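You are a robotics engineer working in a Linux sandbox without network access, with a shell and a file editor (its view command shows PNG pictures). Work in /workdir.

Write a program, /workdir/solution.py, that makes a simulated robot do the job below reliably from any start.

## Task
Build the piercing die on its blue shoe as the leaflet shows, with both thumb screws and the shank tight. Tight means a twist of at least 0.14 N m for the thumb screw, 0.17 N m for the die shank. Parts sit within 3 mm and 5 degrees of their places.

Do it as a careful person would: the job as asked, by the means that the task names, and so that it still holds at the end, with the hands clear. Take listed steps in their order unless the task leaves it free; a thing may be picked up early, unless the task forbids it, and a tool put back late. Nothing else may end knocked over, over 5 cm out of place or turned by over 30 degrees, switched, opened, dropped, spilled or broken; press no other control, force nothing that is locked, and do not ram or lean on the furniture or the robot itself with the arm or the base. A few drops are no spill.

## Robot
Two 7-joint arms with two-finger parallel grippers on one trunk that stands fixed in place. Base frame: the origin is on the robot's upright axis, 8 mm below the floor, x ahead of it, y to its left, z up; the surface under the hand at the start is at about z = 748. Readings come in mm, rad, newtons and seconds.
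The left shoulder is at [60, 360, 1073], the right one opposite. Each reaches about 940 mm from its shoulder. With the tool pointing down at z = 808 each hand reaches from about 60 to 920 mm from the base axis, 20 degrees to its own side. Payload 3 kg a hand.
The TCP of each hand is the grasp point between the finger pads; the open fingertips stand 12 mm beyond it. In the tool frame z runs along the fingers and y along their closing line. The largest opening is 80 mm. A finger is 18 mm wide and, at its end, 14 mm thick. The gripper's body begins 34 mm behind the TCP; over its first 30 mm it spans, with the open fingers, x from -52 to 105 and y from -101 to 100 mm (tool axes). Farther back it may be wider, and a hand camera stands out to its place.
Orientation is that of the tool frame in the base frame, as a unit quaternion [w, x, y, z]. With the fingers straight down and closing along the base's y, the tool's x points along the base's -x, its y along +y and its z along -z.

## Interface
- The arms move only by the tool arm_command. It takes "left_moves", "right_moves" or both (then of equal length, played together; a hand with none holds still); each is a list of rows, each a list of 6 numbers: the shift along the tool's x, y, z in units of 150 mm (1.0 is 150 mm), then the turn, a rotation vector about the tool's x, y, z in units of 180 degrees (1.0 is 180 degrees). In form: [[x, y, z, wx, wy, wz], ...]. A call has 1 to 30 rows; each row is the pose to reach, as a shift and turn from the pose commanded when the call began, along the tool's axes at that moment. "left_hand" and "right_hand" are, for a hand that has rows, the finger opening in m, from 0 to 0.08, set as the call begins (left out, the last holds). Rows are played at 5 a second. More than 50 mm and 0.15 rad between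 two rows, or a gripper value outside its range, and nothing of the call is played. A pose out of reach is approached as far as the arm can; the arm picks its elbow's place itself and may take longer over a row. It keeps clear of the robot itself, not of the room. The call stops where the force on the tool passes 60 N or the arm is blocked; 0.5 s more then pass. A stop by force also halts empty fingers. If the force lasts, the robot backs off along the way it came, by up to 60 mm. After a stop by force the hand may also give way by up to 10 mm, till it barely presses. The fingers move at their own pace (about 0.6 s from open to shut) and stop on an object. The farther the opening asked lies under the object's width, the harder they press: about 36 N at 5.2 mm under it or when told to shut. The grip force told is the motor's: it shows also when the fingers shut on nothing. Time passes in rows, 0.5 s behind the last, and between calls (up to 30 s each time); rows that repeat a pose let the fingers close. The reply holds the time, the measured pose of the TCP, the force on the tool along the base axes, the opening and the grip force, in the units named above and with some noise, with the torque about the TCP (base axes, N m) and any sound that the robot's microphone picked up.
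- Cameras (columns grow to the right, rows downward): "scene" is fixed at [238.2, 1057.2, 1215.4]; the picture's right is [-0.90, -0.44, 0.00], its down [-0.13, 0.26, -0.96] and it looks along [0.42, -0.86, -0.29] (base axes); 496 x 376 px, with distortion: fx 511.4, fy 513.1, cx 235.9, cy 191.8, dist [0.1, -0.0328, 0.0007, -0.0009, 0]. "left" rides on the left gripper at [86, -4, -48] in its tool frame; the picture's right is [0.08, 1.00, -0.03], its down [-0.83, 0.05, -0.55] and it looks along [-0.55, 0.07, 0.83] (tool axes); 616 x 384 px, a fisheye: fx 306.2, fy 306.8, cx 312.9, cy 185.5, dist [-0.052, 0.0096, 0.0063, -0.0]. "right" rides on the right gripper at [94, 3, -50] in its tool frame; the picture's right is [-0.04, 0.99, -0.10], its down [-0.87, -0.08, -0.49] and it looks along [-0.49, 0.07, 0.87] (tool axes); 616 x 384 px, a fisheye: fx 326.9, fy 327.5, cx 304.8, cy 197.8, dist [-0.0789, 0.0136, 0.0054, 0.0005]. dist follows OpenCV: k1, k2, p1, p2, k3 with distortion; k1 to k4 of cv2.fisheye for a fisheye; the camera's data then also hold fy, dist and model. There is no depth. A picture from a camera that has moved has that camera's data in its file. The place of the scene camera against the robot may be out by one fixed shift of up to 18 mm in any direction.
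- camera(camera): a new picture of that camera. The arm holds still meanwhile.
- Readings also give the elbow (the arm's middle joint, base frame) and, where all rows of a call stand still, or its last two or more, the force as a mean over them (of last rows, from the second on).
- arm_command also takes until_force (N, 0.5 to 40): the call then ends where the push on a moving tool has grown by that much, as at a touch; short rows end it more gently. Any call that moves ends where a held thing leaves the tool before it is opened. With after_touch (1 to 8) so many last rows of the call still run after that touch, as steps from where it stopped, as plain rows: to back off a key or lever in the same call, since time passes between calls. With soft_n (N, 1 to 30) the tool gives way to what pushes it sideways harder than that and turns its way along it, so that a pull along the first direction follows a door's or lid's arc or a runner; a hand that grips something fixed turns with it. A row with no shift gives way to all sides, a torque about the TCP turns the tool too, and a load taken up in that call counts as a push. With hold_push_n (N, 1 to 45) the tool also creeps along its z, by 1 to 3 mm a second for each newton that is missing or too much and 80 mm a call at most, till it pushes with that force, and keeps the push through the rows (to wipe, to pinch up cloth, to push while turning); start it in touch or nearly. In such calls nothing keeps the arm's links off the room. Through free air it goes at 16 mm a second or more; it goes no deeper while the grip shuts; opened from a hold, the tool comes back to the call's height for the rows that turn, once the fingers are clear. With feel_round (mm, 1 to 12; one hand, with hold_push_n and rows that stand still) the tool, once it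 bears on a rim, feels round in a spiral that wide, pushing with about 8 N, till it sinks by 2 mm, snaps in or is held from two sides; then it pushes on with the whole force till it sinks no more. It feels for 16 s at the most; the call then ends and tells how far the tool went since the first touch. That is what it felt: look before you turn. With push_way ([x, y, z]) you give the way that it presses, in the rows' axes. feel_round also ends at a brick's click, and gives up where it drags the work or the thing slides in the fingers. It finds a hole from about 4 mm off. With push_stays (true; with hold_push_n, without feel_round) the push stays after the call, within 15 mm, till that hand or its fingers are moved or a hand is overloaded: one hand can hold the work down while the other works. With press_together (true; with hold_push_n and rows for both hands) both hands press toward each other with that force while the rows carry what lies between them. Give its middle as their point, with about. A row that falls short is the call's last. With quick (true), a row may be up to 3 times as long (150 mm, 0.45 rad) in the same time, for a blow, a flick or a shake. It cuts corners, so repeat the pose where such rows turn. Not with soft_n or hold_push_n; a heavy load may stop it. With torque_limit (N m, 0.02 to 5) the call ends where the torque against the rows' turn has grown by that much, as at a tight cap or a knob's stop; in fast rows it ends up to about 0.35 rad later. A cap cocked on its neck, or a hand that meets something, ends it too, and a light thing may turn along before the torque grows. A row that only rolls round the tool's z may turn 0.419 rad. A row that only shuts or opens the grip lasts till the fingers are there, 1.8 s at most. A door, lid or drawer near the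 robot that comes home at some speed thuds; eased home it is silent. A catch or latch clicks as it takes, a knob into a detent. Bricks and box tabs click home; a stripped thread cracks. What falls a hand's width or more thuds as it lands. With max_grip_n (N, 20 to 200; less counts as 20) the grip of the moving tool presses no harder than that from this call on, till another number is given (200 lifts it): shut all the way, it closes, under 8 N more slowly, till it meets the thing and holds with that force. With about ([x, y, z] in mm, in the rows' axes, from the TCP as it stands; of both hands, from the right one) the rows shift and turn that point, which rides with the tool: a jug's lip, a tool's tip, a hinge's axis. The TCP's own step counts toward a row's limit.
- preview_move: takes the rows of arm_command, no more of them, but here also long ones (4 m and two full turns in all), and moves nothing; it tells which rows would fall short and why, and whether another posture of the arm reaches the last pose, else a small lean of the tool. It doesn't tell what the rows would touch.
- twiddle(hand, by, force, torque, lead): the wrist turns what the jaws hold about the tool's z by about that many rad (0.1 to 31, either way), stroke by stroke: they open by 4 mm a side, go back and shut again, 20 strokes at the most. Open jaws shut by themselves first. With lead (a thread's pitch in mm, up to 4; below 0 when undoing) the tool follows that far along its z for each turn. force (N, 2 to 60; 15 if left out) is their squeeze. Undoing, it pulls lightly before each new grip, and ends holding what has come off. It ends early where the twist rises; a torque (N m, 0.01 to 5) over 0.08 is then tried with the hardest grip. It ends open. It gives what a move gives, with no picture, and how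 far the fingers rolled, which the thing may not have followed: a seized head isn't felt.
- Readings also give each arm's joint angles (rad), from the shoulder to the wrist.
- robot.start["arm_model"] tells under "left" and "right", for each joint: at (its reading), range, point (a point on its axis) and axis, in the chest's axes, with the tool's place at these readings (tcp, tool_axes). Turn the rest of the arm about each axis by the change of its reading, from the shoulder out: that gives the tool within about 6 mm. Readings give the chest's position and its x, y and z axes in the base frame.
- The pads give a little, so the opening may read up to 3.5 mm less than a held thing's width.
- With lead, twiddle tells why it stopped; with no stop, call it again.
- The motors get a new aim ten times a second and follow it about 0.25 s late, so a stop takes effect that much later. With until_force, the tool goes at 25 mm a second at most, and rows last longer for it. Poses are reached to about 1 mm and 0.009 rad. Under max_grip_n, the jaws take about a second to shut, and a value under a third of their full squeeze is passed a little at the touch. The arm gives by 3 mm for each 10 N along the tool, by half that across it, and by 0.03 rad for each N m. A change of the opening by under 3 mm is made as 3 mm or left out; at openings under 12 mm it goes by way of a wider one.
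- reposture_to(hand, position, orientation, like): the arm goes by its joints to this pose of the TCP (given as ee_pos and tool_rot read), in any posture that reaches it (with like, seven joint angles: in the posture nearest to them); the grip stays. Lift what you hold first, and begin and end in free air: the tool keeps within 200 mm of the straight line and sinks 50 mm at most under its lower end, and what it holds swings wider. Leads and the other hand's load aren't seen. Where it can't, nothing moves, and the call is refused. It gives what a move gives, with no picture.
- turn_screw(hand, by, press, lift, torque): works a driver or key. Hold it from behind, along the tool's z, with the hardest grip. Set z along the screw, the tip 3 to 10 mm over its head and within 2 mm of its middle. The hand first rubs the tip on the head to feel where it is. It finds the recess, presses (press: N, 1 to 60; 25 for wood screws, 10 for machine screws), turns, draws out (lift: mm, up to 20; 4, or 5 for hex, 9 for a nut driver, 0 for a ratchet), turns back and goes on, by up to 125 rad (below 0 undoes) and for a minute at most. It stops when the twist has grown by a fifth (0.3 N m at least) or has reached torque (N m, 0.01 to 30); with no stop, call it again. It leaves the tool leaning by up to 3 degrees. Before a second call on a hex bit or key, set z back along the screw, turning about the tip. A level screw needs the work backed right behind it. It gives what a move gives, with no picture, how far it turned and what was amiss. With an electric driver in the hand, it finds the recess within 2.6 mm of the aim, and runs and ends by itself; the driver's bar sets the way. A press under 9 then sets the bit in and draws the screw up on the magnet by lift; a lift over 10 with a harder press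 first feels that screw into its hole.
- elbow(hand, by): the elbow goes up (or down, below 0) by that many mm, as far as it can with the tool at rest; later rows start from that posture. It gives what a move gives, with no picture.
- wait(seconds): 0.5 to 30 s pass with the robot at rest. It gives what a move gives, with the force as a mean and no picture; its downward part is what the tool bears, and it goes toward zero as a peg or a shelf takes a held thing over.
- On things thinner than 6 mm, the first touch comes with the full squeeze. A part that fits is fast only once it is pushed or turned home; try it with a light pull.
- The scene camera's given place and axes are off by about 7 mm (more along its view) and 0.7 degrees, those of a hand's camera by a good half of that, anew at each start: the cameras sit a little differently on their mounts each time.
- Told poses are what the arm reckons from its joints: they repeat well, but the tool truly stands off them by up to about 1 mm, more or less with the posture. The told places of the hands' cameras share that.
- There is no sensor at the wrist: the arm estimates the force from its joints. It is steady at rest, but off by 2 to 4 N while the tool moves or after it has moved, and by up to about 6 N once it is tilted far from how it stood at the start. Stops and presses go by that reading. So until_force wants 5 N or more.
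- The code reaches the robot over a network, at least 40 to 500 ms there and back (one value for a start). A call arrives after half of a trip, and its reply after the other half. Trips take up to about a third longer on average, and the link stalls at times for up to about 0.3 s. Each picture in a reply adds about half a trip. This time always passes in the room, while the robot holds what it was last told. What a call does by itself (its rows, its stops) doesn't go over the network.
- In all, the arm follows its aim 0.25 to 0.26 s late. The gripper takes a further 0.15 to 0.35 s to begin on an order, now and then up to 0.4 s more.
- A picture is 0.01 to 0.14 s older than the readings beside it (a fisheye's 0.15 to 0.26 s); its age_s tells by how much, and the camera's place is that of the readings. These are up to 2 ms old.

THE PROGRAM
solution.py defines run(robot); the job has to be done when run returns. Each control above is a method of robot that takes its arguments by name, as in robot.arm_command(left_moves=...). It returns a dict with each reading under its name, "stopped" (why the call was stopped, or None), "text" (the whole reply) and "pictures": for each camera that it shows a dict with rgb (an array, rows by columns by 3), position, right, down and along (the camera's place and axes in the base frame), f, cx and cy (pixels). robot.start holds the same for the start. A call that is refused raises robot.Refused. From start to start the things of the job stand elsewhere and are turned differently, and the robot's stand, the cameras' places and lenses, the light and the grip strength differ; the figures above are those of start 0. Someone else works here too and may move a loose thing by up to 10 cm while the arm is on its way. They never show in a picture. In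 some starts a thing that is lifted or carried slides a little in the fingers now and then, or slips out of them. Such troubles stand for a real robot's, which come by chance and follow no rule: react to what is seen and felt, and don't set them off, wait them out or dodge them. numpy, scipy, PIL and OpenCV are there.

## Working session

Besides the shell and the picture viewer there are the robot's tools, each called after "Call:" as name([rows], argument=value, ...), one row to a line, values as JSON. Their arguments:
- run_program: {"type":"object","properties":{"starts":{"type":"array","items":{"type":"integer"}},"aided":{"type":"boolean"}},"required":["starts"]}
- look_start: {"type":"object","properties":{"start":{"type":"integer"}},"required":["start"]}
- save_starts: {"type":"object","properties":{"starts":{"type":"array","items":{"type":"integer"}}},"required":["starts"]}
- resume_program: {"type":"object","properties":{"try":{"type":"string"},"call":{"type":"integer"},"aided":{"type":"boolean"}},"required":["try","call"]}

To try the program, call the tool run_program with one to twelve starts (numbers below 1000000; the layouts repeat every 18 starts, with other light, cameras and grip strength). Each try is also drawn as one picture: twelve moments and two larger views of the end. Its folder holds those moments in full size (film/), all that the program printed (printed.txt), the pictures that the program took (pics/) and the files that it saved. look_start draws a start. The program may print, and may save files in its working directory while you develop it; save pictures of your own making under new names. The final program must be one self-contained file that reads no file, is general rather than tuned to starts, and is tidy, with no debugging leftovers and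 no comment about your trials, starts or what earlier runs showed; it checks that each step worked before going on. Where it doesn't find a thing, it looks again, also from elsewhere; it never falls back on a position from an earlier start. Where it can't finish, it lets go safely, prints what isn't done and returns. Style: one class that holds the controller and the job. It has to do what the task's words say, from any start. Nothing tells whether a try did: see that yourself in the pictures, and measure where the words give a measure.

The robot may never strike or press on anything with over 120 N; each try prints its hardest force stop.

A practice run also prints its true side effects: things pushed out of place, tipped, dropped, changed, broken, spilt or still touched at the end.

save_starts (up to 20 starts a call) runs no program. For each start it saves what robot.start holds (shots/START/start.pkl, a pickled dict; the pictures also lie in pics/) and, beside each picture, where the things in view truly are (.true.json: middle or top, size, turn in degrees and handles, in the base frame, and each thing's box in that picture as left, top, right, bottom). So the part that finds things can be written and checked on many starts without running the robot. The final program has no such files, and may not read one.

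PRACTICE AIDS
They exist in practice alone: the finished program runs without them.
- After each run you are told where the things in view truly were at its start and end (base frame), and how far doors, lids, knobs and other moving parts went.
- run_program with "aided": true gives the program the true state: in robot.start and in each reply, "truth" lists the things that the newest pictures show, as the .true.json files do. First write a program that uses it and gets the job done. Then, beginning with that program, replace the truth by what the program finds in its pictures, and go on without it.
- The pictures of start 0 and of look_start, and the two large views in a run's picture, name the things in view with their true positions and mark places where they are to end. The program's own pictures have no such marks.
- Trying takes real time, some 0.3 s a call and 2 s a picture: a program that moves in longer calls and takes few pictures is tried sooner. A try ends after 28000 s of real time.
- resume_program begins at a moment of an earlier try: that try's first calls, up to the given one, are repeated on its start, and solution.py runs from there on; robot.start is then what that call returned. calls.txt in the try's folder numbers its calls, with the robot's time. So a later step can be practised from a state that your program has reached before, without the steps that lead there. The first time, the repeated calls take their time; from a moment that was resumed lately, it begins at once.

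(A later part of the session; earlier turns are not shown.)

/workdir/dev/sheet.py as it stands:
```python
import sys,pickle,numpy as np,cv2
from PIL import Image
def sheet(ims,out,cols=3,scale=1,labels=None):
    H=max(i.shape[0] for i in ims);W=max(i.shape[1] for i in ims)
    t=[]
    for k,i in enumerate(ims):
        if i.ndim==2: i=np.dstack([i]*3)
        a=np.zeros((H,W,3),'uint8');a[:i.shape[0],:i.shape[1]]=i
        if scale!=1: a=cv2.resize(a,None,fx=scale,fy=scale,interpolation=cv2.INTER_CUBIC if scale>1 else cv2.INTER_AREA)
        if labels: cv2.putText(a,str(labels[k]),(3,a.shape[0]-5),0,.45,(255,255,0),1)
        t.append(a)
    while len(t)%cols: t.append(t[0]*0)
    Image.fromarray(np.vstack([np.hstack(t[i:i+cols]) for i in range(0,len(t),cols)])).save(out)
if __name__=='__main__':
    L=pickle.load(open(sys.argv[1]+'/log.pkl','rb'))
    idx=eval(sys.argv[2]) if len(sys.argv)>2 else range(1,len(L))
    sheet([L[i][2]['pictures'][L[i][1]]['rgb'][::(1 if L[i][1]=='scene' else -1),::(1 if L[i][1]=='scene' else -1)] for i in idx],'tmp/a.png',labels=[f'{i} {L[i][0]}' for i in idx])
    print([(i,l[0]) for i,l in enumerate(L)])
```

```bash
cd /workdir/dev; cat p7_grip.py debug.py t_job.py lib.py; ls; ls tmp ../runs
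```

```text
    # ------------------------------------------------------------------------ choosing a grip

    def fingertip_height(self, tools, gap):
        corners = lattice((-9, 9), (-gap / 2 - 14, gap / 2 + 14), (-7, FINGERTIP))
        return tools[..., 2, 3] + (tools[..., 2, :3] @ corners.T).min(-1)

    def plan(self, part, start, goal, hands=HANDS):
        """The best hand and grip that serve both ends of a move; each end has a pose and a floor."""
        tools, costs, slants = grips(part.kind, self.scale)
        turns = symmetries(part.kind)
        width = grip_width(part.kind, self.scale)
        obstacles = self.obstacles([part])
        bodies = hand_points(width + PICK_OPENING), hand_points(width + RELEASE_OPENING)
        ends = np.array([end.pose @ turns @ tools[:, None] for end in (start, goal)])
        fits = np.array([self.fingertip_height(poses, width) > end.floor + 1 for end, poses in zip((start, goal), ends)])
        fits &= (np.abs(ends[..., 2, 1]) < 0.1) & (ends[..., 2, 2] < -0.3)
        usable = np.flatnonzero(fits.any(2).all(0))
        usable = usable[np.argsort(costs[usable])]
        chosen = [i for slant in set(slants[usable]) for i in usable[slants[usable] == slant][:GRIPS_PER_SLANT]]
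        best = None
        for hand in hands if chosen else ():
            strains = np.where(fits[:, chosen], self.strain(hand, ends[:, chosen]), np.inf)

            def with_room(end, i):
                def crowding(turn):
                    room = self.clearance(hand, ends[end, chosen[i], turn], bodies[end], obstacles)
                    return 1.5 * (1 - ramp(room, 1, 9)) ** 2 if room > 1 else np.inf

                return self.cheapest(strains[end, i], crowding)

            least = strains.min(2).sum(0)
            i, cost = self.cheapest(costs[chosen] + least, lambda i: with_room(0, i)[1] + with_room(1, i)[1] - least[i])
            if i is not None and (best is None or cost < best.cost):
                pick, place = (ends[end, chosen[i], with_room(end, i)[0]] for end in (0, 1))
                best = Record(hand=hand, pick=pick, place=place, cost=cost)
        return best

    # ------------------------------------------------------------------------ picking

    def landmarks(self, thing):
        """Points of a thing that a picture of it should show."""
        points = placed(thing.pose, np.vstack(solids(thing.kind, self.scale)))[::3]
        return points[points[:, 2] > points[:, 2].max() - 30]

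    def stereo(self, hand, points, like=None, heights=(100, 125, 155, 190)):
        first = self.look(hand, points, heights=heights, like=like)
        return [first, self.look(hand, points, heights=heights, like=like, beside=first)]

    def inspect(self, hand, part, like=None):
        """Measures a loose part from close by; it is taken for lost where it is not seen."""
        views = self.stereo(hand, self.landmarks(part), like)
        if not self.in_rack(part):
            middle, part.pose = part.pose[:2, 3], None
            self.find_parts(views, plan_view(views, middle - 110, middle + 110, part.floor, 1.5), [part])
        if part.pose is None:
            raise Failure(f'the {part.kind} is no longer where it was')
        self.confirm(part, views, (3, 1.5, 0.7, 0.4))
        return views

    def in_rack(self, part):
        return part.pose[2, 2] > 0.9 and part.pose[2, 3] - SHAPES[part.kind].length * self.scale < part.floor - 8

    def confirm(self, part, views, windows):
        masks = [self.free_part(view, part.pose[2, 3], [part]) for view in views]
        result = self.fit_resting(views, part.kind, part.pose, part.floor - 1, windows, 1.5, masks)
        self.note('confirm', part.kind, result.support, np.array(result.supports), result.pose[:3, 3], result.pose[:3, 3] - part.pose[:3, 3])
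        part.pose = result.pose
        if result.support < 0.45 or result.supports[-1] < 0.35:
            part.pose = None
            raise Failure(f'the {part.kind} is no longer where it was')

    def close_in(self, hand, point, target, heights):
        """Lowers a point of the tool in stages toward a target, taking out the sideways error."""
        for height in heights:
            if not self.shift(hand, target + height * UP - placed(self.tool(hand), point), step=12, rest=2, until_force=10):
                raise Failure(f'the {hand} hand met something {self.tool(hand)[:3, 3].round()}')
            self.note('  stage', height, placed(self.tool(hand), point) - target, self.force(hand))

    def pick(self, part, goal):
        """Takes a part with a grip that suits its goal and lifts it clear; gives the plan."""
        plan = self.plan(part, part, goal)
        views = self.inspect(plan.hand, part, plan.pick)
        plan = self.plan(part, part, goal, [plan.hand])
        if plan is None:
            raise Failure(f'no grip serves the {part.kind} as it lies')
        hand, width = plan.hand, grip_width(part.kind, self.scale)
        part.grip = np.linalg.inv(plan.pick) @ part.pose
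        self.note('plan', part.kind, hand, plan.cost, part.grip[:3, 3], plan.pick[:3, 2], plan.place[:3, 2])
        rise = self.landmarks(part)[:, 2].max() - self.fingertip_height(plan.pick, width)
        self.reach(hand, shifted(plan.pick, (rise + 25) * UP))
        self.confirm(part, views + [self.picture(hand)], (1.5, 0.7, 0.4))
        self.set_gap(hand, width + PICK_OPENING)
        self.close_in(hand, part.grip[:3, 3], part.pose[:3, 3], (rise + 3, 2.5, 0))
        part.grip[[0, 2], 3] = (np.linalg.inv(self.tool(hand)) @ part.pose)[[0, 2], 3]
        self.set_gap(hand, 0)
        self.note('grip', self.gap(hand), width, part.grip[:3, 3], self.force(hand))
        if not width - 4 < self.gap(hand) < width + 1:
            self.release(hand, width + PICK_OPENING, rise + 25)
            raise Failure(f'the fingers did not get the {part.kind}')
        self.held[hand] = part
        self.shift(hand, 35 * UP, step=8)
        self.note('lifted', self.gap(hand), self.force(hand))
        return plan

    def release(self, hand, gap, rise):
        self.held[hand] = None
        self.set_gap(hand, gap)
        self.shift(hand, rise * UP, step=15)
        self.set_gap(hand, 80)

    def measure_grip(self, hand, view):
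        """Corrects how the held part sits in the fingers by a picture."""
        part = self.held[hand]
        result = fit([view], [view.free], part.kind, view.tool @ part.grip, self.scale, view.tool,
                     (0.5, 0.5, 0.3, 0.005, 0.01, 0.005, 0), (3, 1.5, 0.7, 0.4))
        grip = np.linalg.inv(view.tool) @ result.pose
        foot = -UP * SHAPES[part.kind].length * self.scale
        self.note('in hand', part.kind, result.support, len(result.edges[0].points), grip[:3, 3] - part.grip[:3, 3], np.degrees(rotvec(grip[:3, :3] @ part.grip[:3, :3].T)), 'foot', placed(grip, foot) - placed(part.grip, foot))
        return grip

    # ------------------------------------------------------------------------ fitting parts

    def base_of(self, seat):
        return next(thing for thing in self.things if thing.kind == seat.base)

    def seat_pose(self, seat, above=0.):
        return self.base_of(seat).pose @ frame(pos=np.r_[seat.place, seat.top + above] * self.scale)

    def goal_of(self, seat):
        return Record(pose=self.seat_pose(seat, seat.short), floor=self.base_of(seat).pose[2, 3])

    def measure_slab(self, slab, views, windows=(4, 2, 1, 0.5)):
        """Measures a slab of the die; all that is built moves along with it."""
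        masks = [self.free_part(view, slab.pose[2, 3]) for view in views]
        result = self.fit_resting(views, slab.kind, slab.pose, 0, windows, 2, masks)
        self.note('slab', slab.kind, result.support, result.pose[:3, 3], result.pose[:3, 3] - slab.pose[:3, 3], np.degrees(heading(result.pose[:3, 1])))
        if result.support < 0.5:
            raise Failure(f'the {slab.kind} is not seen in its place')
        motion = result.pose @ np.linalg.inv(slab.pose)
        for thing in (self.shoe, *(seat.part for seat in self.seats if seat.part)):
            thing.pose = motion @ thing.pose

    def push(self, hand, force, rows=6, **options):
        way = self.aim[hand][:3, :3].T @ -UP
        self.play(hand, [self.aim[hand]] * rows, hold_push_n=force, push_way=way.tolist(), **options)

    def insert(self, part, seat, plan):
        hand, base = plan.hand, self.base_of(seat)
        length = SHAPES[part.kind].length * self.scale
        travel = (seat.meet - seat.top) * self.scale + length
        views = self.stereo(hand, placed(base.pose, SHAPES[base.kind].holes * (1.1, 1.1, 0)), plan.place, (110, 140, 175, 210, 250))
        self.measure_slab(base, views)

        def foot():
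            return placed(part.grip, -length * UP)

        def home():
            return self.seat_pose(seat)[:3, 3] - length * UP

        def left_over():
            return placed(self.tool(hand), foot())[2] - home()[2]

        self.reach(hand, shifted(plan.place, home() + (travel + 20) * UP - placed(plan.place, foot())))
        view = self.picture(hand)
        self.measure_slab(base, views + [view], (1, 0.5))
        self.measure_grip(hand, view)
        self.close_in(hand, foot(), home(), (travel + 9, travel + 3))
        self.picture(hand)
        limit = max(left_over() - self.fingertip_height(self.tool(hand), self.gap(hand)) + base.pose[2, 3] + 1.5, -6)
        if part.kind == 'spring': limit = 6
        self.shift(hand, (limit - left_over()) * UP, step=2, until_force=8)
        self.note('touch', part.kind, 'left', left_over(), 'of', travel, 'limit', limit, placed(self.tool(hand), foot()) - home(), self.force(hand))
        if left_over() > travel - 2.5:
            self.push(hand, 12, 3, feel_round=3)
            self.note('felt', left_over(), placed(self.tool(hand), foot()) - home(), self.force(hand))
        if left_over() > limit + 1.5:
            self.shift(hand, (limit - left_over()) * UP, step=2, until_force=15)
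            self.note('pushed', left_over(), placed(self.tool(hand), foot()) - home(), self.force(hand))
        if limit < 0 and part.kind in ('dowel', 'post', 'die plate', 'stop pin'):
            for force in (15, 30):
                self.push(hand, force, 10)
                self.note('pressed', force, left_over(), placed(self.tool(hand), foot()) - home(), self.force(hand))
            self.measure_grip(hand, self.picture(hand))
        part.seat, seat.part, part.pose = seat, part, self.seat_pose(seat)
        self.release(hand, grip_width(part.kind, self.scale) + RELEASE_OPENING, 40)
        views = self.stereo(hand, self.landmarks(part))
        self.measure_slab(base if SHAPES[part.kind].round else self.shoe, views)
        masks = [self.free_part(view, part.pose[2, 3], [part]) for view in views]
        result = self.fit_resting(views, part.kind, part.pose, base.pose[2, 3] - 1, (6, 4, 2, 1, 0.5), 6, masks)
        self.note('SEATED', part.kind, result.support, result.pose[:3, 3] - part.pose[:3, 3], [t['foot_top_z'][1] - base.pose[2, 3] for t in self.robot.truth or [] if norm(np.array(t['centre'][:2]) - part.pose[:2, 3]) < 3])

# ======== debug harness (not in the final file)
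import pickle, time, traceback
np.set_printoptions(precision=2, suppress=True, linewidth=200)
_LOG = open('log.txt', 'w'); _T0 = time.time()
def _fmt(a):
    if isinstance(a, (float, np.floating)): return f'{a:.3f}'
    return str(a)
def _note(self, *a):
    print(f'[{self.robot.n} t{self.reading["time"]:.0f} r{time.time()-_T0:.0f}]', *map(_fmt, a), file=_LOG, flush=True)
DieBuilder.note = _note
class Spy:
    def __init__(s, robot):
        s.r = robot; s.start = robot.start; s.Refused = robot.Refused; s.n = 0; s.truth = robot.start.get('truth')
        s.f = open('trace.txt', 'w')
    def __getattr__(s, name):
        def call(**kw):
            r = getattr(s.r, name)(**kw); s.n += 1
            if 'truth' in r: s.truth = r['truth']
            if isinstance(s.truth, dict): s.truth = s.truth.get('things')
            h = kw.get('hand') or ('left' if 'left_moves' in kw else 'right')
            o = {k: (len(v) if k.endswith('moves') else v) for k, v in kw.items()}
            extra = [l for l in r['text'].split('\n') if l.split(':')[0] not in s.start and 'joints allow' not in l and 'mean force' not in l and 'so far' not in l]
            st = '' if name == 'camera' else f"t{r['time']} {r[h+'_ee_pos']} F{r[h+'_contact_force']} M{r[h+'_moment']} gap {r[h+'_finger_gap']} {r[h+'_gripper_force']} q7 {r[h+'_joint angles'][6]}"
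            print(s.n, name, o, st, ' | '.join(e[:230] for e in extra), file=s.f, flush=True)
            return r
        return call
_picture = DieBuilder.picture
def _pic(self, hand):
    v = _picture(self, hand); v.n = self.robot.n
    import os; os.makedirs('v', exist_ok=True)
    state = {k: x for k, x in vars(self).items() if k not in ('robot', 'latest')}
    d = {k: x for k, x in vars(v).items() if k not in ('free', 'shades', 'colours')}
    d['rgb'] = cv2.imencode('.png', v.rgb)[1]
    pickle.dump((d, state, self.robot.truth), open(f'v/{v.n:04d}.pkl', 'wb'))
    return v
DieBuilder.picture = _pic

def _checkpoint(self, name):
    import os; os.makedirs('c', exist_ok=True)
    state = {k: x for k, x in vars(self).items() if k not in ('robot', 'latest')}
    pickle.dump((self.robot.n, state), open(f'c/{self.robot.n:04d}.pkl', 'wb'))
    self.note('CHECKPOINT', name)
DieBuilder.checkpoint = _checkpoint
def _restore(robot, blob):
    import base64, zlib
    n, state = pickle.loads(zlib.decompress(base64.b64decode(blob)))
    b = DieBuilder.__new__(DieBuilder); vars(b).update(state)
    b.robot = Spy(robot); b.robot.n = n; b.robot.start = state['reading']; b.latest = {}
    for h in HANDS: b.picture(h)
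    return b
RESUME = None

def run(robot):
    b = _restore(robot, RESUME) if RESUME else DieBuilder(Spy(robot))
    try:
        if not RESUME: b.survey()
        for seat in b.seats:
            if seat.part: continue
            b.checkpoint(seat.kind)
            plans = [(b.plan(p, p, b.goal_of(seat)), p) for p in b.loose_parts(seat.kind) if p.pose is not None]
            plans = [(x.cost, i, p) for i, (x, p) in enumerate(plans) if x]
            if not plans: b.note('NO PLAN', seat.kind); continue
            part = min(plans)[2]
            b.insert(part, seat, b.pick(part, b.goal_of(seat)))
    except Exception:
        b.note(traceback.format_exc())
import sys, glob, pickle, os, json
import numpy as np, cv2
from types import SimpleNamespace as Record
np.set_printoptions(precision=2, suppress=True, linewidth=200)
src = ''.join(open(f).read() for f in sorted(glob.glob('/workdir/dev/p[1-9]*.py')))
exec(src, globals())
sys.path.insert(0, '/workdir/dev')
from sheet import sheet
def load(path, correction=None):
    d, state, truth = pickle.load(open(path, 'rb'))
    v = Record(**d); v.rgb = cv2.imdecode(v.rgb, 1)
    if correction is not None: v.camera = calibrated(v, correction[v.hand]) if correction[v.hand] is not None else v.told
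    elif state['correction'][v.hand] is None: v.camera = v.told
    v.shades, v.grain = shades(v.rgb)
    v.free = free_of_hand(v, v.gap); v.colours = colours(v); v.state = state; v.truth = truth
    return v
def load_run(d, final=True):
    files = sorted(glob.glob(d + '/v/*.pkl'))
    st = pickle.load(open(files[-1], 'rb'))[1]
    return [load(f, st['correction'] if final else None) for f in files], Record(**st)
def ortho(v, pose, hx, hy, res=0.4):
    xs = np.arange(-hx, hx, res); ys = np.arange(hy, -hy, -res)
    g = np.stack(list(np.meshgrid(xs, ys)) + [np.zeros((len(ys), len(xs)))], -1)
    return sample(v.rgb, project(v, g @ pose[:3, :3].T + pose[:3, 3]))
NAMES = {'dowel pin': 'dowel', 'guide post': 'post', 'die plate': 'die plate', 'die button': 'button', 'stripper plate': 'stripper',
         'lift spring': 'spring', 'punch plate': 'punch plate', 'headed punch': 'punch', 'top plate': 'top plate', 'stop pin': 'stop pin', 'thumb screw': 'screw', 'die shank': 'shank'}
import collections; NAMES = collections.defaultdict(lambda: 'other', NAMES)
def truths(views):
    out = {}
    for v in views:
        t = v.truth
        if isinstance(t, dict): t = t.get('things', t)
        for x in t or []:
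            out[(x['name'], tuple(np.round(np.array(x['centre'][:2]) / 6)))] = x
    res = []
    for x in out.values():
        if not any(y['name'] == x['name'] and norm(np.array(y['centre']) - x['centre']) < 4 for y in res): res.append(x)
    return res
def crop(v, kind, pose, scale, size=250, draw=True, margin=1.15, edges=None):
    shape = SHAPES[kind]
    eye = placed(np.linalg.inv(pose), v.camera[:3, 3]) / scale
    pts = (turned_outline(shape, eye) if shape.round else slab_outline(shape))[0]
    px = project(v, placed(pose, pts * scale))
    c = (px.max(0) + px.min(0)) / 2; z = size / (max(np.ptp(px, axis=0)) * margin + 12)
    M = np.array([[z, 0, size / 2 - z * c[0]], [0, z, size / 2 - z * c[1]]])
    rgb = (255 * (v.rgb / 255.) ** 0.7 * (0.75 + 0.25 * v.free[..., None])).astype('uint8')
    im = cv2.warpAffine(rgb, M, (size, size), flags=cv2.INTER_CUBIC)
    if draw:
        for p in px * z + M[:, 2]: cv2.circle(im, tuple((p * 16).round().astype(int)), 12, (255, 0, 255), -1, cv2.LINE_AA, 4)
    if edges is not None:
        for p in edges.pixels * z + M[:, 2]: cv2.circle(im, tuple((p * 16).round().astype(int)), 10, (0, 255, 255), -1, cv2.LINE_AA, 4)
    return im
def closes(d):
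    out = {}
    for l in open(d + '/log.txt'):
        if ' close ' in l:
            n, i = map(int, l.split()[-2:]); out.setdefault(i, []).append(load(f'{d}/v/{n:04d}.pkl'))
    return out
def restore(d, n=None, verbose=False):
    files = sorted(glob.glob(f'{d}/c/*.pkl'))
    n, state = pickle.load(open(files[0] if n is None else f'{d}/c/{n:04d}.pkl', 'rb'))
    b = DieBuilder.__new__(DieBuilder); vars(b).update(state); b.note = print if verbose else (lambda *a: None)
    b.latest = {}
    for f in sorted(glob.glob(d + '/v/*.pkl'))[:5:4]:
        v = load(f, b.correction); b.latest[v.hand] = v
    return b
def hand_truth(d):
    """per held picture: truth centre minus believed centre (tool axes), truth tilt minus believed tilt"""
    out = []
    for f in sorted(glob.glob(d + '/v/*.pkl')):
        v, st, T = pickle.load(open(f, 'rb')); part = st['held'][v['hand']]
        if part is None or not T: continue
        pose = v['tool'] @ part.grip; c = placed(pose, (0, 0, -SHAPES[part.kind].length * st['scale'] / 2))
        t = min(T, key=lambda t: norm(t['centre'] - c))
        if norm(t['centre'] - c) < 25: out.append((v['n'], part.kind, (t['centre'] - c) @ v['tool'][:3, :3], t['tilt'] - np.degrees(np.arccos(pose[2, 2].clip(-1, 1)))))
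    return out
base.py
ctl.py
debug.py
lib.py
p1_geometry.py
p2_vision.py
p3_fit.py
p4_arm.py
p5_look.py
p6_survey.py
p7_grip.py
sheet.py
t_close.py
t_job.py
t_survey.py
t_tw.py
../runs:
002_start1
003_start0
004_start0
004_start1
004_start2
005_start2
007_start2
008_start2
009_start2
011_start4
012_start180
012_start181
012_start182
012_start183
012_start185
012_start186
012_start187
012_start188
012_start189
013_start188
013_start189
014_start181
015_start181
016_start181
017_start181ls: cannot access 'tmp': No such file or directory
```

```bash
cd /workdir; ls . tmp; cat build.sh lg; cat dev/t_tw.py tmp/t5.py; ls runs/016_start181; cat runs/016_start181/log.txt | grep -v -E "cand|stage" | cut -c1-200 | head -230
```

```text
.:
__pycache__
build.sh
dev
lg
pics
runs
shots
solution.py
start0
tmp

tmp:
a.png
b.png
b0.png
b1.png
ba.py
cal2.npy
col.py
g.py
m_left0.png
m_left1.png
m_right0.png
m_right1.png
m_scene0.png
m_scene1.png
mont.py
o0
o1
prof
shoe.py
t1.py
t2.py
t3.py
t4.py
t5.py
t6.py
tab.py
#!/bin/sh
# usage: build.sh test_file [run_dir call]
cd /workdir && cat dev/p[1-9]*.py dev/debug.py dev/$1 > solution.py
if [ -n "$2" ]; then python -c "
import base64,zlib,sys
print('RESUME =',base64.b64encode(zlib.compress(open('runs/$2/c/%04d.pkl'%$3,'rb').read())))" >> solution.py; fi
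python -m py_compile solution.py && wc -l solution.py
#!/bin/sh
# lg [n] : tail of the logs of the newest run(s)
cd /workdir; date; p=$(ls runs | tail -1 | cut -d_ -f1)
for d in runs/${p}_*; do echo "== $d"; grep -v " cand \| fixture\| found \|~~~\|\^^^${2:+\\|$2}" $d/log.txt | sed 's/ r[0-9]*\]/]/; s/  */ /g; s/np.float64//g' | cut -c1-170 | tail -${1:-60}; done

def run(robot):
    b = _restore(robot, RESUME)
    h = 'right'
    try:
        for j, seat in enumerate([s for s in b.seats if s.kind == 'screw']):
            top = b.seat_pose(seat, 4)[:3, 3]
            b.set_gap(h, 34)
            b.reach(h, frame(attitude(-0.4), top + 60 * UP))
            if j == 0:
                for name, way, kw in [('still', (0, 0, 0), {})] * 3 + [('down', (0, 0, -3), {})] * 5 + [('x', (0.3, 0, -1), {})] * 3 + [('-x', (-0.3, 0, -1), {})] * 3 + [('y', (0, 0.3, -1), {})] * 3 + [('-y', (0, -0.3, -1), {})] * 3 + [('uf', (0, 0, -3), dict(until_force=10))] * 3:
                    b.shift(h, np.array(way, float), step=12, rest=2, **kw)
                    b.note(name, b.tool(h)[:3, 3] - b.aim[h][:3, 3])
            b.close_in(h, np.zeros(3), top + 1 * UP, (15, 3, 0))
            for i in range(4):
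                b.reading = b.robot.twiddle(hand=h, by=31, force=15, torque=0.22, lead=1.0)
                b.note('tw', b.tool(h)[:3, 3] - top, heading(-b.tool(h)[:3, 0]), [l for l in b.reading['text'].split('\n') if l.split(':')[0] not in b.robot.start], [k for k in b.reading if k not in b.robot.start])
                b.aim[h] = b.tool(h)
                b.picture(h)
                b.note([(t['name'], t['foot_top_z'], t['yaw']) for t in b.robot.truth if 'screw' in t['name'] or 'strip' in t['name'] or 'button' in t['name']])
                if b.reading['stopped']: break
            b.release(h, 34, 40)
    except Exception:
        b.note(traceback.format_exc())
exec(open('/workdir/dev/lib.py').read())
import time, cProfile, pstats
b=restore(sys.argv[1])
def go():
  for seat in b.seats:
    t=time.time()
    plans=[(b.plan(p,p,b.goal_of(seat)),p) for p in b.loose_parts(seat.kind) if p.pose is not None]
    x,part=min(plans,key=lambda a:a[0].cost if a[0] else 99)
    if x:
        g=np.linalg.inv(x.pick)@part.pose
        print(seat.kind,round(time.time()-t,1),x.hand,round(x.cost,2),'top in tool',g[:3,3],'lean',np.degrees(np.arccos(-x.pick[2,2].clip(-1,1))).round(),np.degrees(np.arccos(-x.place[2,2].clip(-1,1))).round(),'cam',x.pick[:3,0],x.place[:3,0])
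    else: print(seat.kind,round(time.time()-t,1),None)
    part.seat,seat.part,part.pose=seat,part,b.seat_pose(seat)
cProfile.run('go()','tmp/prof'); pstats.Stats('tmp/prof').sort_stats('tottime').print_stats(5)
c
calls.txt
film
film.png
log.txt
pics
printed.txt
solution.py
trace.txt
v
[54 t105 r52] CHECKPOINT dowel
[60 t122 r62] confirm dowel 0.986 [0.91 0.92] [680.54 -29.97 771.53] [ 1.26  0.54 -2.07]
[60 t122 r63] plan dowel right 0.735 [ 1.5  0.  -1.5] [ 0.  0. -1.] [ 0.  0. -1.]
[62 t124 r65] confirm dowel 0.983 [0.91 0.9  0.94] [680.56 -29.92 771.65] [0.02 0.05 0.11]
[67 t131 r68] grip 6.300 7.430 [ 1.76  0.   -2.05] [-2.   0.3 -0.1]
[68 t133 r69] lifted 6.300 [-2.3  0.4 -1.3]
[72 t141 r78] slab shoe 0.810 [ 715.86 -242.47  753.29] [0.21 1.2  0.68] 1.902
[74 t145 r82] slab shoe 0.818 [ 715.86 -242.6   753.06] [ 0.   -0.13 -0.23] 2.056
[74 t145 r82] in hand dowel 0.935 31 [ 0.67 -0.05  0.05] [ 0.01  0.07 -0.  ] foot [ 0.71 -0.06  0.05]
[78 t149 r86] touch dowel left 11.924 of 13.002 limit -6 [ 0.51 -0.21 11.92] [-1.6  0.  -0.4]
[79 t162 r97] felt 7.810 [ 0.76 -2.64  7.81] [-1.9 -0.8 -0.2]
[80 t163 r99] pushed 7.813 [ 0.7  -2.67  7.81] [-2.  -0.8 -0.7]
[81 t166 r101] pressed 15 7.718 [ 0.77 -2.67  7.72] [-8.3 -2.1 13.5]
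[82 t168 r104] pressed 30 4.021 [ 1.01 -2.61  4.02] [-15.4  -4.1  28.4]
[83 t168 r105] in hand dowel 0.333 30 [0.03 0.21 0.01] [-0.01  0.02  0.  ] foot [0.05 0.22 0.01]
[91 t180 r113] slab shoe 0.992 [ 716.8  -245.28  751.88] [ 0.95 -2.69 -1.17] 2.652
[91 t180 r113] SEATED dowel 0.905 [0.43 0.09 3.6 ] [np.float64(29.115901025764742)]
[91 t180 r113] CHECKPOINT dowel
[95 t188 r119] confirm dowel 0.986 [0.91 0.92] [692.99  11.56 772.06] [ 1.42  0.19 -1.55]
[95 t188 r120] plan dowel right 0.953 [ 0.2   0.   -1.49] [ 0.13 -0.01 -0.99] [-0.08 -0.1  -0.99]
[97 t191 r122] confirm dowel 0.966 [0.88 0.92 0.9 ] [693.    11.58 771.84] [ 0.01  0.02 -0.22]
[102 t198 r126] grip 6.300 7.430 [ 0.86  0.   -0.84] [-0.7  0.4 -0.9]
[103 t200 r128] lifted 6.300 [-1.5  0.8 -0.2]
[107 t210 r139] slab shoe 1.000 [ 716.61 -245.37  752.71] [-0.19 -0.09  0.82] 2.644
[109 t212 r141] slab shoe 0.994 [ 716.56 -245.4   752.64] [-0.05 -0.03 -0.07] 2.638
[109 t212 r141] in hand dowel 1.000 27 [-0.23  0.07 -0.06] [-0.02 -0.18 -0.  ] foot [-0.35  0.08 -0.07]
[113 t218 r147] touch dowel left 1.929 of 13.002 limit -6 [-0.01 -0.41  1.93] [-1.7  1.2 -1.6]
[114 t219 r149] pushed 1.829 [-0.01 -0.41  1.83] [-1.7  1.  -1.8]
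[115 t222 r151] pressed 15 1.830 [ 0.12 -0.35  1.83] [-10.9  -0.5  15.9]
[116 t224 r153] pressed 30 1.629 [ 1.19 -0.21  1.63] [-15.5  -1.3  29.1]
[117 t224 r154] in hand dowel 0.111 27 [-0.01 -0.05 -0.  ] [ 0.01 -0.01  0.  ] foot [-0.01 -0.05 -0.  ]
[125 t236 r163] slab shoe 0.990 [ 717.55 -245.2   752.44] [ 0.99  0.2  -0.19] 2.887
[125 t236 r163] SEATED dowel 0.927 [ 0.07 -0.09  1.48] [np.float64(26.558680523600515)]
[125 t236 r163] CHECKPOINT die plate
[129 t244 r169] found die plate 0.981 [ 850.04 -179.09  745.09] 1.000
[129 t244 r169] confirm die plate 0.988 [0.99 0.96] [ 850.05 -179.09  745.08] [ 0.01  0.   -0.  ]
[129 t244 r169] plan die plate right 1.275 [-0.57 -0.    1.39] [ 0.32 -0.21 -0.92] [ 0.02 -0.38 -0.92]
[131 t247 r172] confirm die plate 0.993 [0.99 0.97 0.98] [ 850.05 -179.12  745.11] [ 0.   -0.03  0.02]
[136 t255 r177] grip 48.000 48.295 [-0.57 -0.    1.38] [-1.   0.8 -0.2]
[137 t256 r179] lifted 48.000 [-1.1 -0.1 -4.7]
[141 t263 r190] slab shoe 0.976 [ 717.37 -245.27  752.05] [-0.18 -0.07 -0.39] 2.866
[143 t265 r194] slab shoe 0.976 [ 717.42 -245.25  752.02] [ 0.06  0.03 -0.03] 2.925
[143 t265 r194] in hand die plate 0.988 81 [-0.41  0.01  0.17] [-0.05 -0.03  0.08] foot [-0.42  0.02  0.17]
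[147 t272 r203] touch die plate left 0.830 of 25.076 limit -0.288 [ 0.57 -0.44  0.83] [-0.9  0.3 -3.2]
[148 t275 r208] pressed 15 0.630 [1.3  0.19 0.63] [-3.7 -1.9 10.1]
[149 t277 r214] pressed 30 0.530 [2.98 0.71 0.53] [-8.  -4.  27.2]
[150 t277 r215] in hand die plate 0.951 81 [0.08 0.29 0.14] [-0.03 -0.04  0.03] foot [0.07 0.3  0.13]
[158 t289 r223] slab shoe 0.966 [ 719.64 -245.07  751.83] [ 2.22  0.17 -0.18] 2.476
[158 t289 r223] SEATED die plate 0.984 [ 0.4   0.42 -0.02] [np.float64(15.165041797483696)]
[158 t289 r223] CHECKPOINT button
[162 t298 r231] found button 0.677 [628.25 136.35 745.38] 1.000
[162 t298 r231] confirm button 0.746 [0.79 0.67] [628.23 136.28 745.68] [-0.02 -0.07  0.3 ]
[162 t298 r231] plan button right 1.433 [0. 0. 6.] [ 0.  0. -1.] [ 0.  0. -1.]
[164 t303 r234] confirm button 0.835 [0.79 0.76 0.89] [628.18 136.32 745.41] [-0.06  0.04 -0.28]
[169 t310 r237] grip 12.300 13.931 [0.08 0.   6.29] [-2.2  1.5 -0.8]
[170 t312 r238] lifted 12.300 [-1.4  0.2 -2. ]
[174 t318 r246] slab die plate 0.997 [ 720.15 -244.69  767.51] [0.51 0.38 0.81] 2.736
[176 t320 r248] slab die plate 0.996 [ 720.08 -244.73  767.34] [-0.07 -0.03 -0.17] 2.745
[176 t320 r248] in hand button 0.964 28 [0.12 0.14 0.13] [-0.03 -0.22  0.  ] foot [0.06 0.15 0.13]
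[180 t325 r255] touch button left 15.065 of 14.860 limit 7.277 [ 0.45  0.35 15.06] [-1.2  1.3 -1.2]
[181 t329 r269] felt 6.065 [-0.81 -0.82  6.07] [-1.2  1.6 -0.1]
[188 t338 r282] slab die plate 1.000 [ 719.51 -245.25  767.09] [-0.57 -0.52 -0.25] 2.022
[188 t338 r282] SEATED button 0.683 [-0.04 -0.46  0.64] [np.float64(-0.08741925942581474)]
[188 t338 r282] CHECKPOINT button
[192 t346 r288] found button 0.622 [ 633.56 -166.95  745.26] 1.000
[192 t346 r289] confirm button 0.687 [0.52 0.77] [ 633.3  -167.14  745.65] [-0.26 -0.19  0.39]
[192 t346 r289] plan button right 1.442 [ 0. -0.  6.] [ 0.  0. -1.] [ 0.  0. -1.]
[194 t348 r291] confirm button 0.768 [0.49 0.81 0.86] [ 634.11 -166.46  744.5 ] [ 0.81  0.68 -1.15]
[199 t355 r296] grip 12.300 13.931 [ 0.29 -0.    6.2 ] [-2.4 -0.4  0. ]
[200 t357 r298] lifted 12.300 [-1.   1.  -2.3]
[204 t365 r310] slab die plate 1.000 [ 719.4  -245.08  767.12] [-0.11  0.17  0.04] 1.983
[206 t367 r314] slab die plate 1.000 [ 719.37 -245.08  767.13] [-0.03  0.    0.01] 1.972
[206 t367 r314] in hand button 0.920 25 [-0.16 -0.03 -0.07] [-0.  -0.1 -0. ] foot [-0.18 -0.02 -0.07]
[210 t372 r322] touch button left 14.668 of 14.860 limit 7.375 [ 1.25  1.02 14.67] [-2.   0.5  0.3]
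[211 t376 r338] felt 6.169 [-0.04 -0.04  6.17] [-2.3  0.1  0.7]
[218 t385 r350] slab die plate 0.971 [ 719.38 -245.07  766.91] [ 0.01  0.01 -0.22] 1.785
[218 t385 r350] SEATED button 0.669 [-0.17 -0.38  0.11] [np.float64(6.093154559079153)]
[218 t385 r350] CHECKPOINT stop pin
[222 t394 r359] found stop pin 0.464 [601.8  120.5  766.49] 1.000
[222 t394 r359] confirm stop pin 0.634 [0.62 0.63] [601.8  120.49 766.5 ] [ 0.   -0.01  0.01]
[222 t394 r360] plan stop pin right 0.988 [ 2.19  0.   -6.34] [ 0.02  0.13 -0.99] [ 0.13  0.   -0.99]
[224 t399 r364] confirm stop pin 0.624 [0.6  0.59 0.66] [601.78 120.48 766.08] [-0.02 -0.01 -0.42]
[229 t406 r368] grip 11.700 13.002 [ 2.22  0.   -5.51] [-1.8  0.2  0.6]
[230 t408 r370] lifted 11.700 [-1.1 -0.3 -0.9]
[234 t416 r379] slab shoe 0.986 [ 719.53 -245.17  752.1 ] [ 0.15 -0.1   0.06] 2.515
[236 t420 r384] slab shoe 0.987 [ 719.68 -245.09  752.43] [0.15 0.08 0.33] 2.549
[236 t420 r384] in hand stop pin 0.903 31 [-3.83 -0.15 -0.37] [ 0.01 12.37 -0.  ] foot [ 3.56 -0.16 -2.17]
[240 t426 r391] touch stop pin left 6.376 of 16.717 limit 1.176 [ 0.1  -0.33  6.38] [-1.6  0.8 -0.5]
[241 t427 r395] pushed 6.376 [ 0.2  -0.33  6.38] [-6.   0.   8.7]
[248 t437 r404] slab shoe 1.000 [ 719.93 -245.32  752.17] [ 0.26 -0.24 -0.26] 2.553
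[248 t437 r404] SEATED stop pin 0.597 [-0.02 -0.09  6.35] [np.float64(24.83162947723622)]
[248 t437 r404] CHECKPOINT stripper
[252 t443 r410] found stripper 0.995 [ 586.19 -283.39  740.44] 1.000
[252 t443 r410] confirm stripper 1.000 [0.98 0.98] [ 586.2  -283.39  740.44] [ 0. -0. -0.]
[252 t443 r410] plan stripper right 0.904 [-0.   0.   4.5] [ 0.  0. -1.] [ 0.  0. -1.]
[254 t446 r412] confirm stripper 1.000 [0.98 0.98 0.98] [ 586.21 -283.38  740.44] [ 0.01  0.01 -0.01]
[259 t454 r417] grip 48.000 48.295 [-0.36  0.    4.36] [-2.7  0.7  1.5]
[260 t455 r419] lifted 48.000 [-1.8  0.3 -3.3]
[264 t462 r430] slab die plate 0.970 [ 719.55 -245.34  766.86] [-0.38 -0.02 -0.17] 1.845
[266 t464 r434] slab die plate 0.971 [ 719.51 -245.32  766.98] [-0.05  0.02  0.12] 1.755
[266 t464 r434] in hand stripper 1.000 79 [-0.3   0.05  0.22] [-0.12 -0.17  0.31] foot [-0.33  0.07  0.22]
[270 t469 r443] touch stripper left 7.336 of 10.216 limit -1.015 [0.34 0.06 7.34] [-2.7  0.  -0.2]
[271 t471 r451] pushed 7.236 [0.72 0.27 7.24] [-2.5 -0.4 -0.1]
[278 t480 r461] slab shoe 1.000 [ 719.64 -245.3   752.16] [0.14 0.02 0.03] 2.518
[278 t480 r461] SEATED stripper 0.731 [0.72 0.42 2.21] [np.float64(-0.018129966165929545), np.float64(14.98187003383407)]
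[278 t480 r461] CHECKPOINT screw
[282 t488 r468] found screw 0.662 [ 521.05 -486.78  740.4 ] 0.000
[282 t488 r468] confirm screw 0.907 [0.89 0.89] [ 521.04 -486.76  740.19] [-0.02  0.02 -0.21]
[282 t488 r469] plan screw right 2.117 [-5.3  -0.    3.18] [ 0.14 -0.69 -0.71] [ 0.6   0.38 -0.71]
[284 t491 r471] confirm screw 0.890 [0.87 0.86 0.89] [ 521.05 -486.77  740.27] [ 0.01 -0.01  0.08]
[289 t498 r475] grip 18.900 20.432 [-5.19 -0.    2.76] [-0.2 -0.2 -1.3]
[290 t500 r477] lifted 18.900 [-0.4 -0.8 -2.5]
[294 t506 r484] slab stripper 0.676 [ 720.55 -244.72  779.35] [0.91 0.58 2.11] 2.888
[296 t510 r488] slab stripper 0.577 [ 720.55 -244.67  779.31] [-0.01  0.05 -0.03] 2.789
[296 t510 r488] in hand screw 0.819 72 [-0.11  0.1  -0.12] [-0.15  0.07  0.12] foot [-0.07  0.26 -0.16]
[300 t517 r499] touch screw left 4.224 of 30.649 limit 2.316 [ 0.15 -0.35  4.22] [-2.7  0.5  5.1]
[301 t518 r504] pushed 4.226 [ 0.13 -0.27  4.23] [-3.6  0.8  8.8]
[308 t529 r516] slab stripper 0.897 [ 720.41 -244.59  779.16] [-0.14  0.09 -0.15] 3.483
[308 t529 r517] SEATED screw 0.838 [ 0.56 -0.43  3.77] []
[308 t529 r517] CHECKPOINT screw
[312 t539 r525] found screw 0.515 [ 485.35 -287.96  740.99] 0.000
[312 t539 r525] confirm screw 0.778 [0.81 0.72] [ 485.37 -287.96  740.86] [ 0.02 -0.   -0.13]
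[312 t539 r525] plan screw right 2.507 [-5.3  -0.    3.18] [ 0.48  0.52 -0.71] [ 0.59  0.39 -0.71]
[314 t543 r528] confirm screw 0.802 [0.79 0.7  0.89] [ 485.33 -287.99  740.82] [-0.04 -0.02 -0.04]
[319 t550 r532] grip 18.900 20.432 [-4.75 -0.    3.28] [-1.   1.   0.1]
[320 t552 r534] lifted 18.900 [-1.6  0.2 -0.9]
[325 t563 r545] slab stripper 0.753 [ 720.2  -244.42  780.11] [-0.21  0.17  0.95] 2.391
[327 t566 r548] slab stripper 0.664 [ 720.18 -244.52  780.77] [-0.02 -0.1   0.66] 2.310
[327 t566 r548] in hand screw 0.847 72 [-0.18 -0.23 -0.14] [-0.   -0.08  0.01] foot [-0.22 -0.22 -0.09]
[331 t574 r561] touch screw left 2.591 of 30.649 limit 1.628 [-0.6   0.05  2.59] [-1.7 -1.7  0.7]
[338 t585 r573] slab stripper 0.894 [ 720.02 -244.19  779.3 ] [-0.16  0.33 -1.48] 3.311
[338 t585 r573] SEATED screw 0.839 [-0.83  0.4   4.43] [np.float64(19.701208928051642)]
[338 t585 r573] CHECKPOINT post
[342 t593 r580] confirm post 0.958 [0.93 0.94] [732.82 -17.29 843.81] [ 1.4   0.46 -1.31]
[342 t593 r580] plan post right 0.453 [-0.  -0.  -7.5] [ 0.  0. -1.] [ 0.  0. -1.]
[344 t596 r583] confirm post 0.947 [0.93 0.95 0.91] [732.83 -17.29 843.65] [ 0.01 -0.   -0.16]
[349 t604 r588] grip 14.100 14.860 [ 0.03 -0.   -7.35] [-0.8  0.5 -0.7]
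[350 t605 r590] lifted 14.100 [-1.2  0.4 -3. ]
[354 t613 r601] slab shoe 0.919 [ 720.08 -244.42  752.44] [ 0.06 -0.22 -1.78] 2.110
[356 t616 r605] slab shoe 0.945 [ 720.02 -244.39  752.28] [-0.06  0.02 -0.16] 2.170
[356 t616 r605] in hand post 0.971 105 [ 0.79 -0.02  0.01] [ 0.14 -0.12  0.  ] foot [ 0.55 -0.27  0.01]
[360 t622 r616] touch post left 1.354 of 18.575 limit -6 [ 0.29 -0.08  1.35] [-1.4  0.1  0.1]
[361 t624 r621] pushed 1.355 [ 0.42 -0.16  1.35] [-4.3 -0.4 12.7]
[362 t626 r629] pressed 15 1.355 [ 0.52 -0.16  1.35] [-4.5 -0.7 12.6]
[363 t629 r636] pressed 30 1.556 [0.75 0.14 1.56] [-9.4 -2.2 27.5]
[364 t629 r637] in hand post 0.808 104 [ 0.13 -0.06  0.  ] [-0.14 -1.05 -0.  ] foot [-1.88  0.21 -0.02]
[372 t641 r655] slab shoe 0.939 [ 720.12 -244.37  752.2 ] [ 0.1   0.02 -0.08] 2.148
[372 t641 r655] SEATED post 0.910 [ 0.03  0.23 -0.12] [np.float64(90.80188295949756)]
[372 t641 r655] CHECKPOINT post
[376 t648 r662] confirm post 0.981 [0.96 0.96] [747.18  31.58 842.98] [ 1.38  0.32 -2.14]
[376 t648 r662] plan post right 0.720 [-0.98  0.   -7.44] [ 0.04  0.13 -0.99] [ 0.08  0.1  -0.99]
[378 t652 r665] confirm post 0.972 [0.96 0.96 0.93] [747.19  31.58 843.15] [ 0.01 -0.    0.17]
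[383 t660 r669] grip 14.100 14.860 [-0.51  0.   -7.25] [-3.2  0.2 -1.2]
[384 t661 r671] lifted 14.100 [-1.6  0.  -1.3]
[388 t669 r681] slab shoe 0.949 [ 719.97 -244.31  752.35] [-0.15  0.06  0.15] 2.179
[390 t672 r684] slab shoe 0.867 [ 719.94 -244.31  752.28] [-0.03  0.01 -0.06] 2.221
[390 t672 r684] in hand post 0.925 106 [-0.03 -0.31 -0.02] [ 0.2  -0.37 -0.01] foot [-0.74 -0.69  0.07]
[394 t678 r696] touch post left 0.151 of 18.575 limit -6 [-0.02  0.03  0.15] [-2.6  0.1  0.5]
[395 t680 r700] pushed 0.152 [0.1  0.01 0.15] [-6.4 -0.4 11.6]
[396 t682 r708] pressed 15 0.054 [ 0.21 -0.08  0.05] [-7.  -0.3 13.5]
[397 t685 r716] pressed 30 0.054 [ 0.71 -0.18  0.05] [-11.3  -0.3  29.5]
[398 t685 r717] in hand post 0.679 106 [ 0.02  0.06 -0.  ] [-0.1   0.03  0.01] foot [ 0.08  0.25 -0.01]
[406 t697 r733] slab shoe 0.948 [ 719.9  -244.43  752.7 ] [-0.04 -0.12  0.42] 2.201
[406 t697 r733] SEATED post 0.970 [ 0.1  -0.05 -0.29] [np.float64(90.29792911961886)]
[406 t697 r733] CHECKPOINT spring
[410 t704 r742] found spring 0.741 [ 821.89 -297.54  788.24] 1.000
[410 t704 r742] confirm spring 0.842 [0.83 0.83] [ 821.88 -297.56  788.16] [-0.01 -0.01 -0.07]
[410 t704 r742] plan spring right 0.801 [ 0.   0.  -4.5] [ 0.  0. -1.] [ 0.  0. -1.]
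[412 t709 r745] confirm spring 0.825 [0.84 0.82 0.77] [ 821.77 -297.54  787.76] [-0.11  0.02 -0.4 ]
[417 t716 r750] grip 24.900 25.076 [-0.02  0.   -4.76] [-0.7  0.1 -1.2]
[418 t718 r752] lifted 24.900 [-0.3  0.2 -0.9]
[422 t725 r762] slab shoe 0.903 [ 720.26 -244.2   752.02] [ 0.36  0.23 -0.68] 2.174
[424 t728 r766] slab shoe 0.936 [ 720.22 -244.22  751.94] [-0.03 -0.02 -0.09] 2.179
[424 t728 r766] in hand spring 0.857 56 [-3.22  0.97  0.01] [ 1.17 -0.   -0.  ] foot [-3.22 -0.24 -0.01]
[429 t742 r779] touch spring left 6.084 of 91.017 limit 6 [0.05 0.25 6.08] [-1.6 -0.1 -1.8]
[436 t751 r787] slab shoe 0.982 [ 720.52 -244.47  751.33] [ 0.29 -0.24 -0.61] 2.172
[436 t751 r787] SEATED spring 0.862 [ 0.15 -0.21  1.92] [np.float64(91.66673498819603), np.float64(60.666734988196026)]
[436 t751 r787] CHECKPOINT spring
[440 t759 r795] found spring 0.717 [ 671.08 -387.08  786.84] 1.000
[440 t759 r795] confirm spring 0.837 [0.88 0.76] [ 671.06 -387.02  786.55] [-0.02  0.06 -0.29]
[440 t759 r796] plan spring right 0.801 [ 0.  -0.  -4.5] [ 0.  0. -1.] [ 0.  0. -1.]
[442 t763 r799] confirm spring 0.807 [0.86 0.76 0.76] [ 671.02 -386.95  786.76] [-0.04  0.07  0.2 ]
[447 t770 r804] grip 24.900 25.076 [-0.18 -0.   -5.06] [-0.4 -0.3  0. ]
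[448 t772 r805] lifted 24.900 [ 0.1  0.  -3.7]
[452 t780 r817] slab shoe 0.903 [ 719.89 -244.42  752.73] [-0.63  0.04  1.39] 2.202
[454 t784 r821] slab shoe 0.918 [ 719.83 -244.33  752.47] [-0.06  0.09 -0.25] 2.201
[454 t784 r821] in hand spring 0.906 53 [-5.01  0.66 -0.02] [-0.05  0.06 -0.  ] foot [-4.94  0.71 -0.02]
[459 t797 r835] touch spring left 5.543 of 91.017 limit 6 [-0.11  0.36  5.54] [-1.   0.6 -1.6]
[466 t807 r843] slab shoe 0.876 [ 720.15 -244.34  752.12] [ 0.32 -0.01 -0.35] 2.193
[466 t807 r844] SEATED spring 0.885 [ 0.32 -0.03  4.36] [np.float64(90.88012985133616), np.float64(59.880129851336164)]
[466 t807 r844] CHECKPOINT punch plate
[470 t814 r850] found punch plate 0.973 [ 790.98 -407.53  743.39] 1.000
[470 t814 r850] confirm punch plate 0.982 [0.96 0.97] [ 790.99 -407.54  743.36] [ 0.01 -0.01 -0.03]
[470 t814 r850] plan punch plate right 0.966 [0. 0. 0.] [ 0.  0. -1.] [ 0.  0. -1.]
[472 t817 r853] confirm punch plate 0.989 [0.96 0.98 0.98] [ 790.97 -407.52  743.24] [-0.02  0.02 -0.13]
[477 t825 r859] grip 40.800 40.865 [ 0.3   0.   -0.34] [-2.   2.5  1. ]
[478 t827 r862] lifted 40.800 [-2.   1.  -6.1]
[482 t834 r876] slab shoe 0.897 [ 719.98 -244.4   752.34] [-0.16 -0.06  0.22] 2.116
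[484 t837 r881] slab shoe 0.915 [ 720.   -244.58  752.4 ] [ 0.02 -0.17  0.05] 2.162
[484 t837 r881] in hand punch plate 1.000 68 [-0.07  0.11  0.23] [0.03 0.4  0.33] foot [0.03 0.1  0.22]
[488 t845 r905] touch punch plate left -0.103 of 31.577 limit -6 [ 0.21  0.21 -0.1 ] [-0.9  0.3 -3.8]
[489 t846 r913] pushed -0.104 [ 0.33  0.33 -0.1 ] [-1.8 -0.2  5.3]
[496 t856 r927] slab shoe 0.991 [ 719.33 -244.07  748.65] [-0.67  0.5  -3.74] 2.044
[496 t856 r927] SEATED punch plate 0.969 [ 0.88 -0.35  3.25] [np.float64(18.348266719187677), np.float64(32.34826671918768), np.float64(76.34826671918768)]
[496 t856 r927] CHECKPOINT punch
[500 t863 r933] confirm punch 0.918 [0.92 0.85] [668.45 -71.79 775.99] [ 1.47  0.61 -2.26]
[500 t863 r933] plan punch right 2.026 [-0.  -0.   4.5] [ 0.  0. -1.] [ 0.  0. -1.]
[502 t865 r935] confirm punch 0.860 [0.92 0.85 0.75] [668.49 -71.81 775.96] [ 0.03 -0.02 -0.02]
[507 t872 r940] grip 8.700 10.216 [-0.15 -0.    4.74] [-0.7 -0.3 -1.2]
[508 t874 r941] lifted 8.700 [ 0.4 -0.9 -2.7]
[512 t880 r949] slab punch plate 0.980 [ 720.71 -244.11  825.38] [ 1.38 -0.03  4.28] 1.821
[514 t883 r952] slab punch plate 0.944 [ 720.59 -244.42  825.08] [-0.12 -0.31 -0.3 ] 1.763
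[514 t883 r952] in hand punch 0.744 43 [-1.52  0.09 -0.04] [ 0.    0.03 -0.  ] foot [-1.5   0.09 -0.04]
[518 t890 r964] touch punch left 8.688 of 42.722 limit 8.764 [-0.72 -0.18  8.69] [-1.4 -0.3 -0.3]
[525 t899 r971] slab punch plate 0.951 [ 720.25 -244.41  824.5 ] [-0.34  0.01 -0.58] 1.796
[525 t899 r971] SEATED punch 1.000 [-0.04 -0.01  0.19] [np.float64(-57.500811192744436), np.float64(0.4991888072555639)]
[525 t899 r971] CHECKPOINT punch
[529 t906 r977] confirm punch 0.833 [0.77 0.84] [705.25  53.72 776.34] [ 1.39  0.46 -1.91]
[529 t906 r977] plan punch right 2.026 [0.  0.  4.5] [ 0.  0. -1.] [ 0.  0. -1.]
[531 t910 r980] confirm punch 0.819 [0.74 0.84 0.79] [705.22  53.72 776.15] [-0.04 -0.   -0.18]
[536 t917 r984] grip 9.000 10.216 [0.29 0.   4.65] [-0.8  0.3 -0.9]
[537 t918 r986] lifted 9.000 [-0.5  0.5 -2. ]
[541 t925 r994] slab punch plate 0.967 [ 720.24 -244.56  825.14] [-0.02 -0.15  0.64] 1.814
[543 t928 r997] slab punch plate 0.977 [ 720.28 -244.55  825.04] [ 0.04  0.01 -0.1 ] 1.844
[543 t928 r997] in hand punch 0.787 47 [-0.09 -0.04  0.01] [ 0.94 -0.96  0.  ] foot [-0.8  -0.74 -0.  ]
[547 t936 r1010] touch punch left 8.912 of 42.722 limit 8.911 [-0.17  0.28  8.91] [-0.5 -0.3  0.2]
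[554 t945 r1018] slab punch plate 0.942 [ 720.22 -244.33  824.6 ] [-0.05  0.22 -0.44] 1.809
[554 t945 r1018] SEATED punch 0.984 [ 0.   -0.01  0.12] [np.float64(-51.60441173002141), np.float64(0.39558826997858887)]
[554 t945 r1018] CHECKPOINT top plate
[558 t952 r1024] found top plate 0.995 [ 586.   -547.48  741.31] 1.000
```

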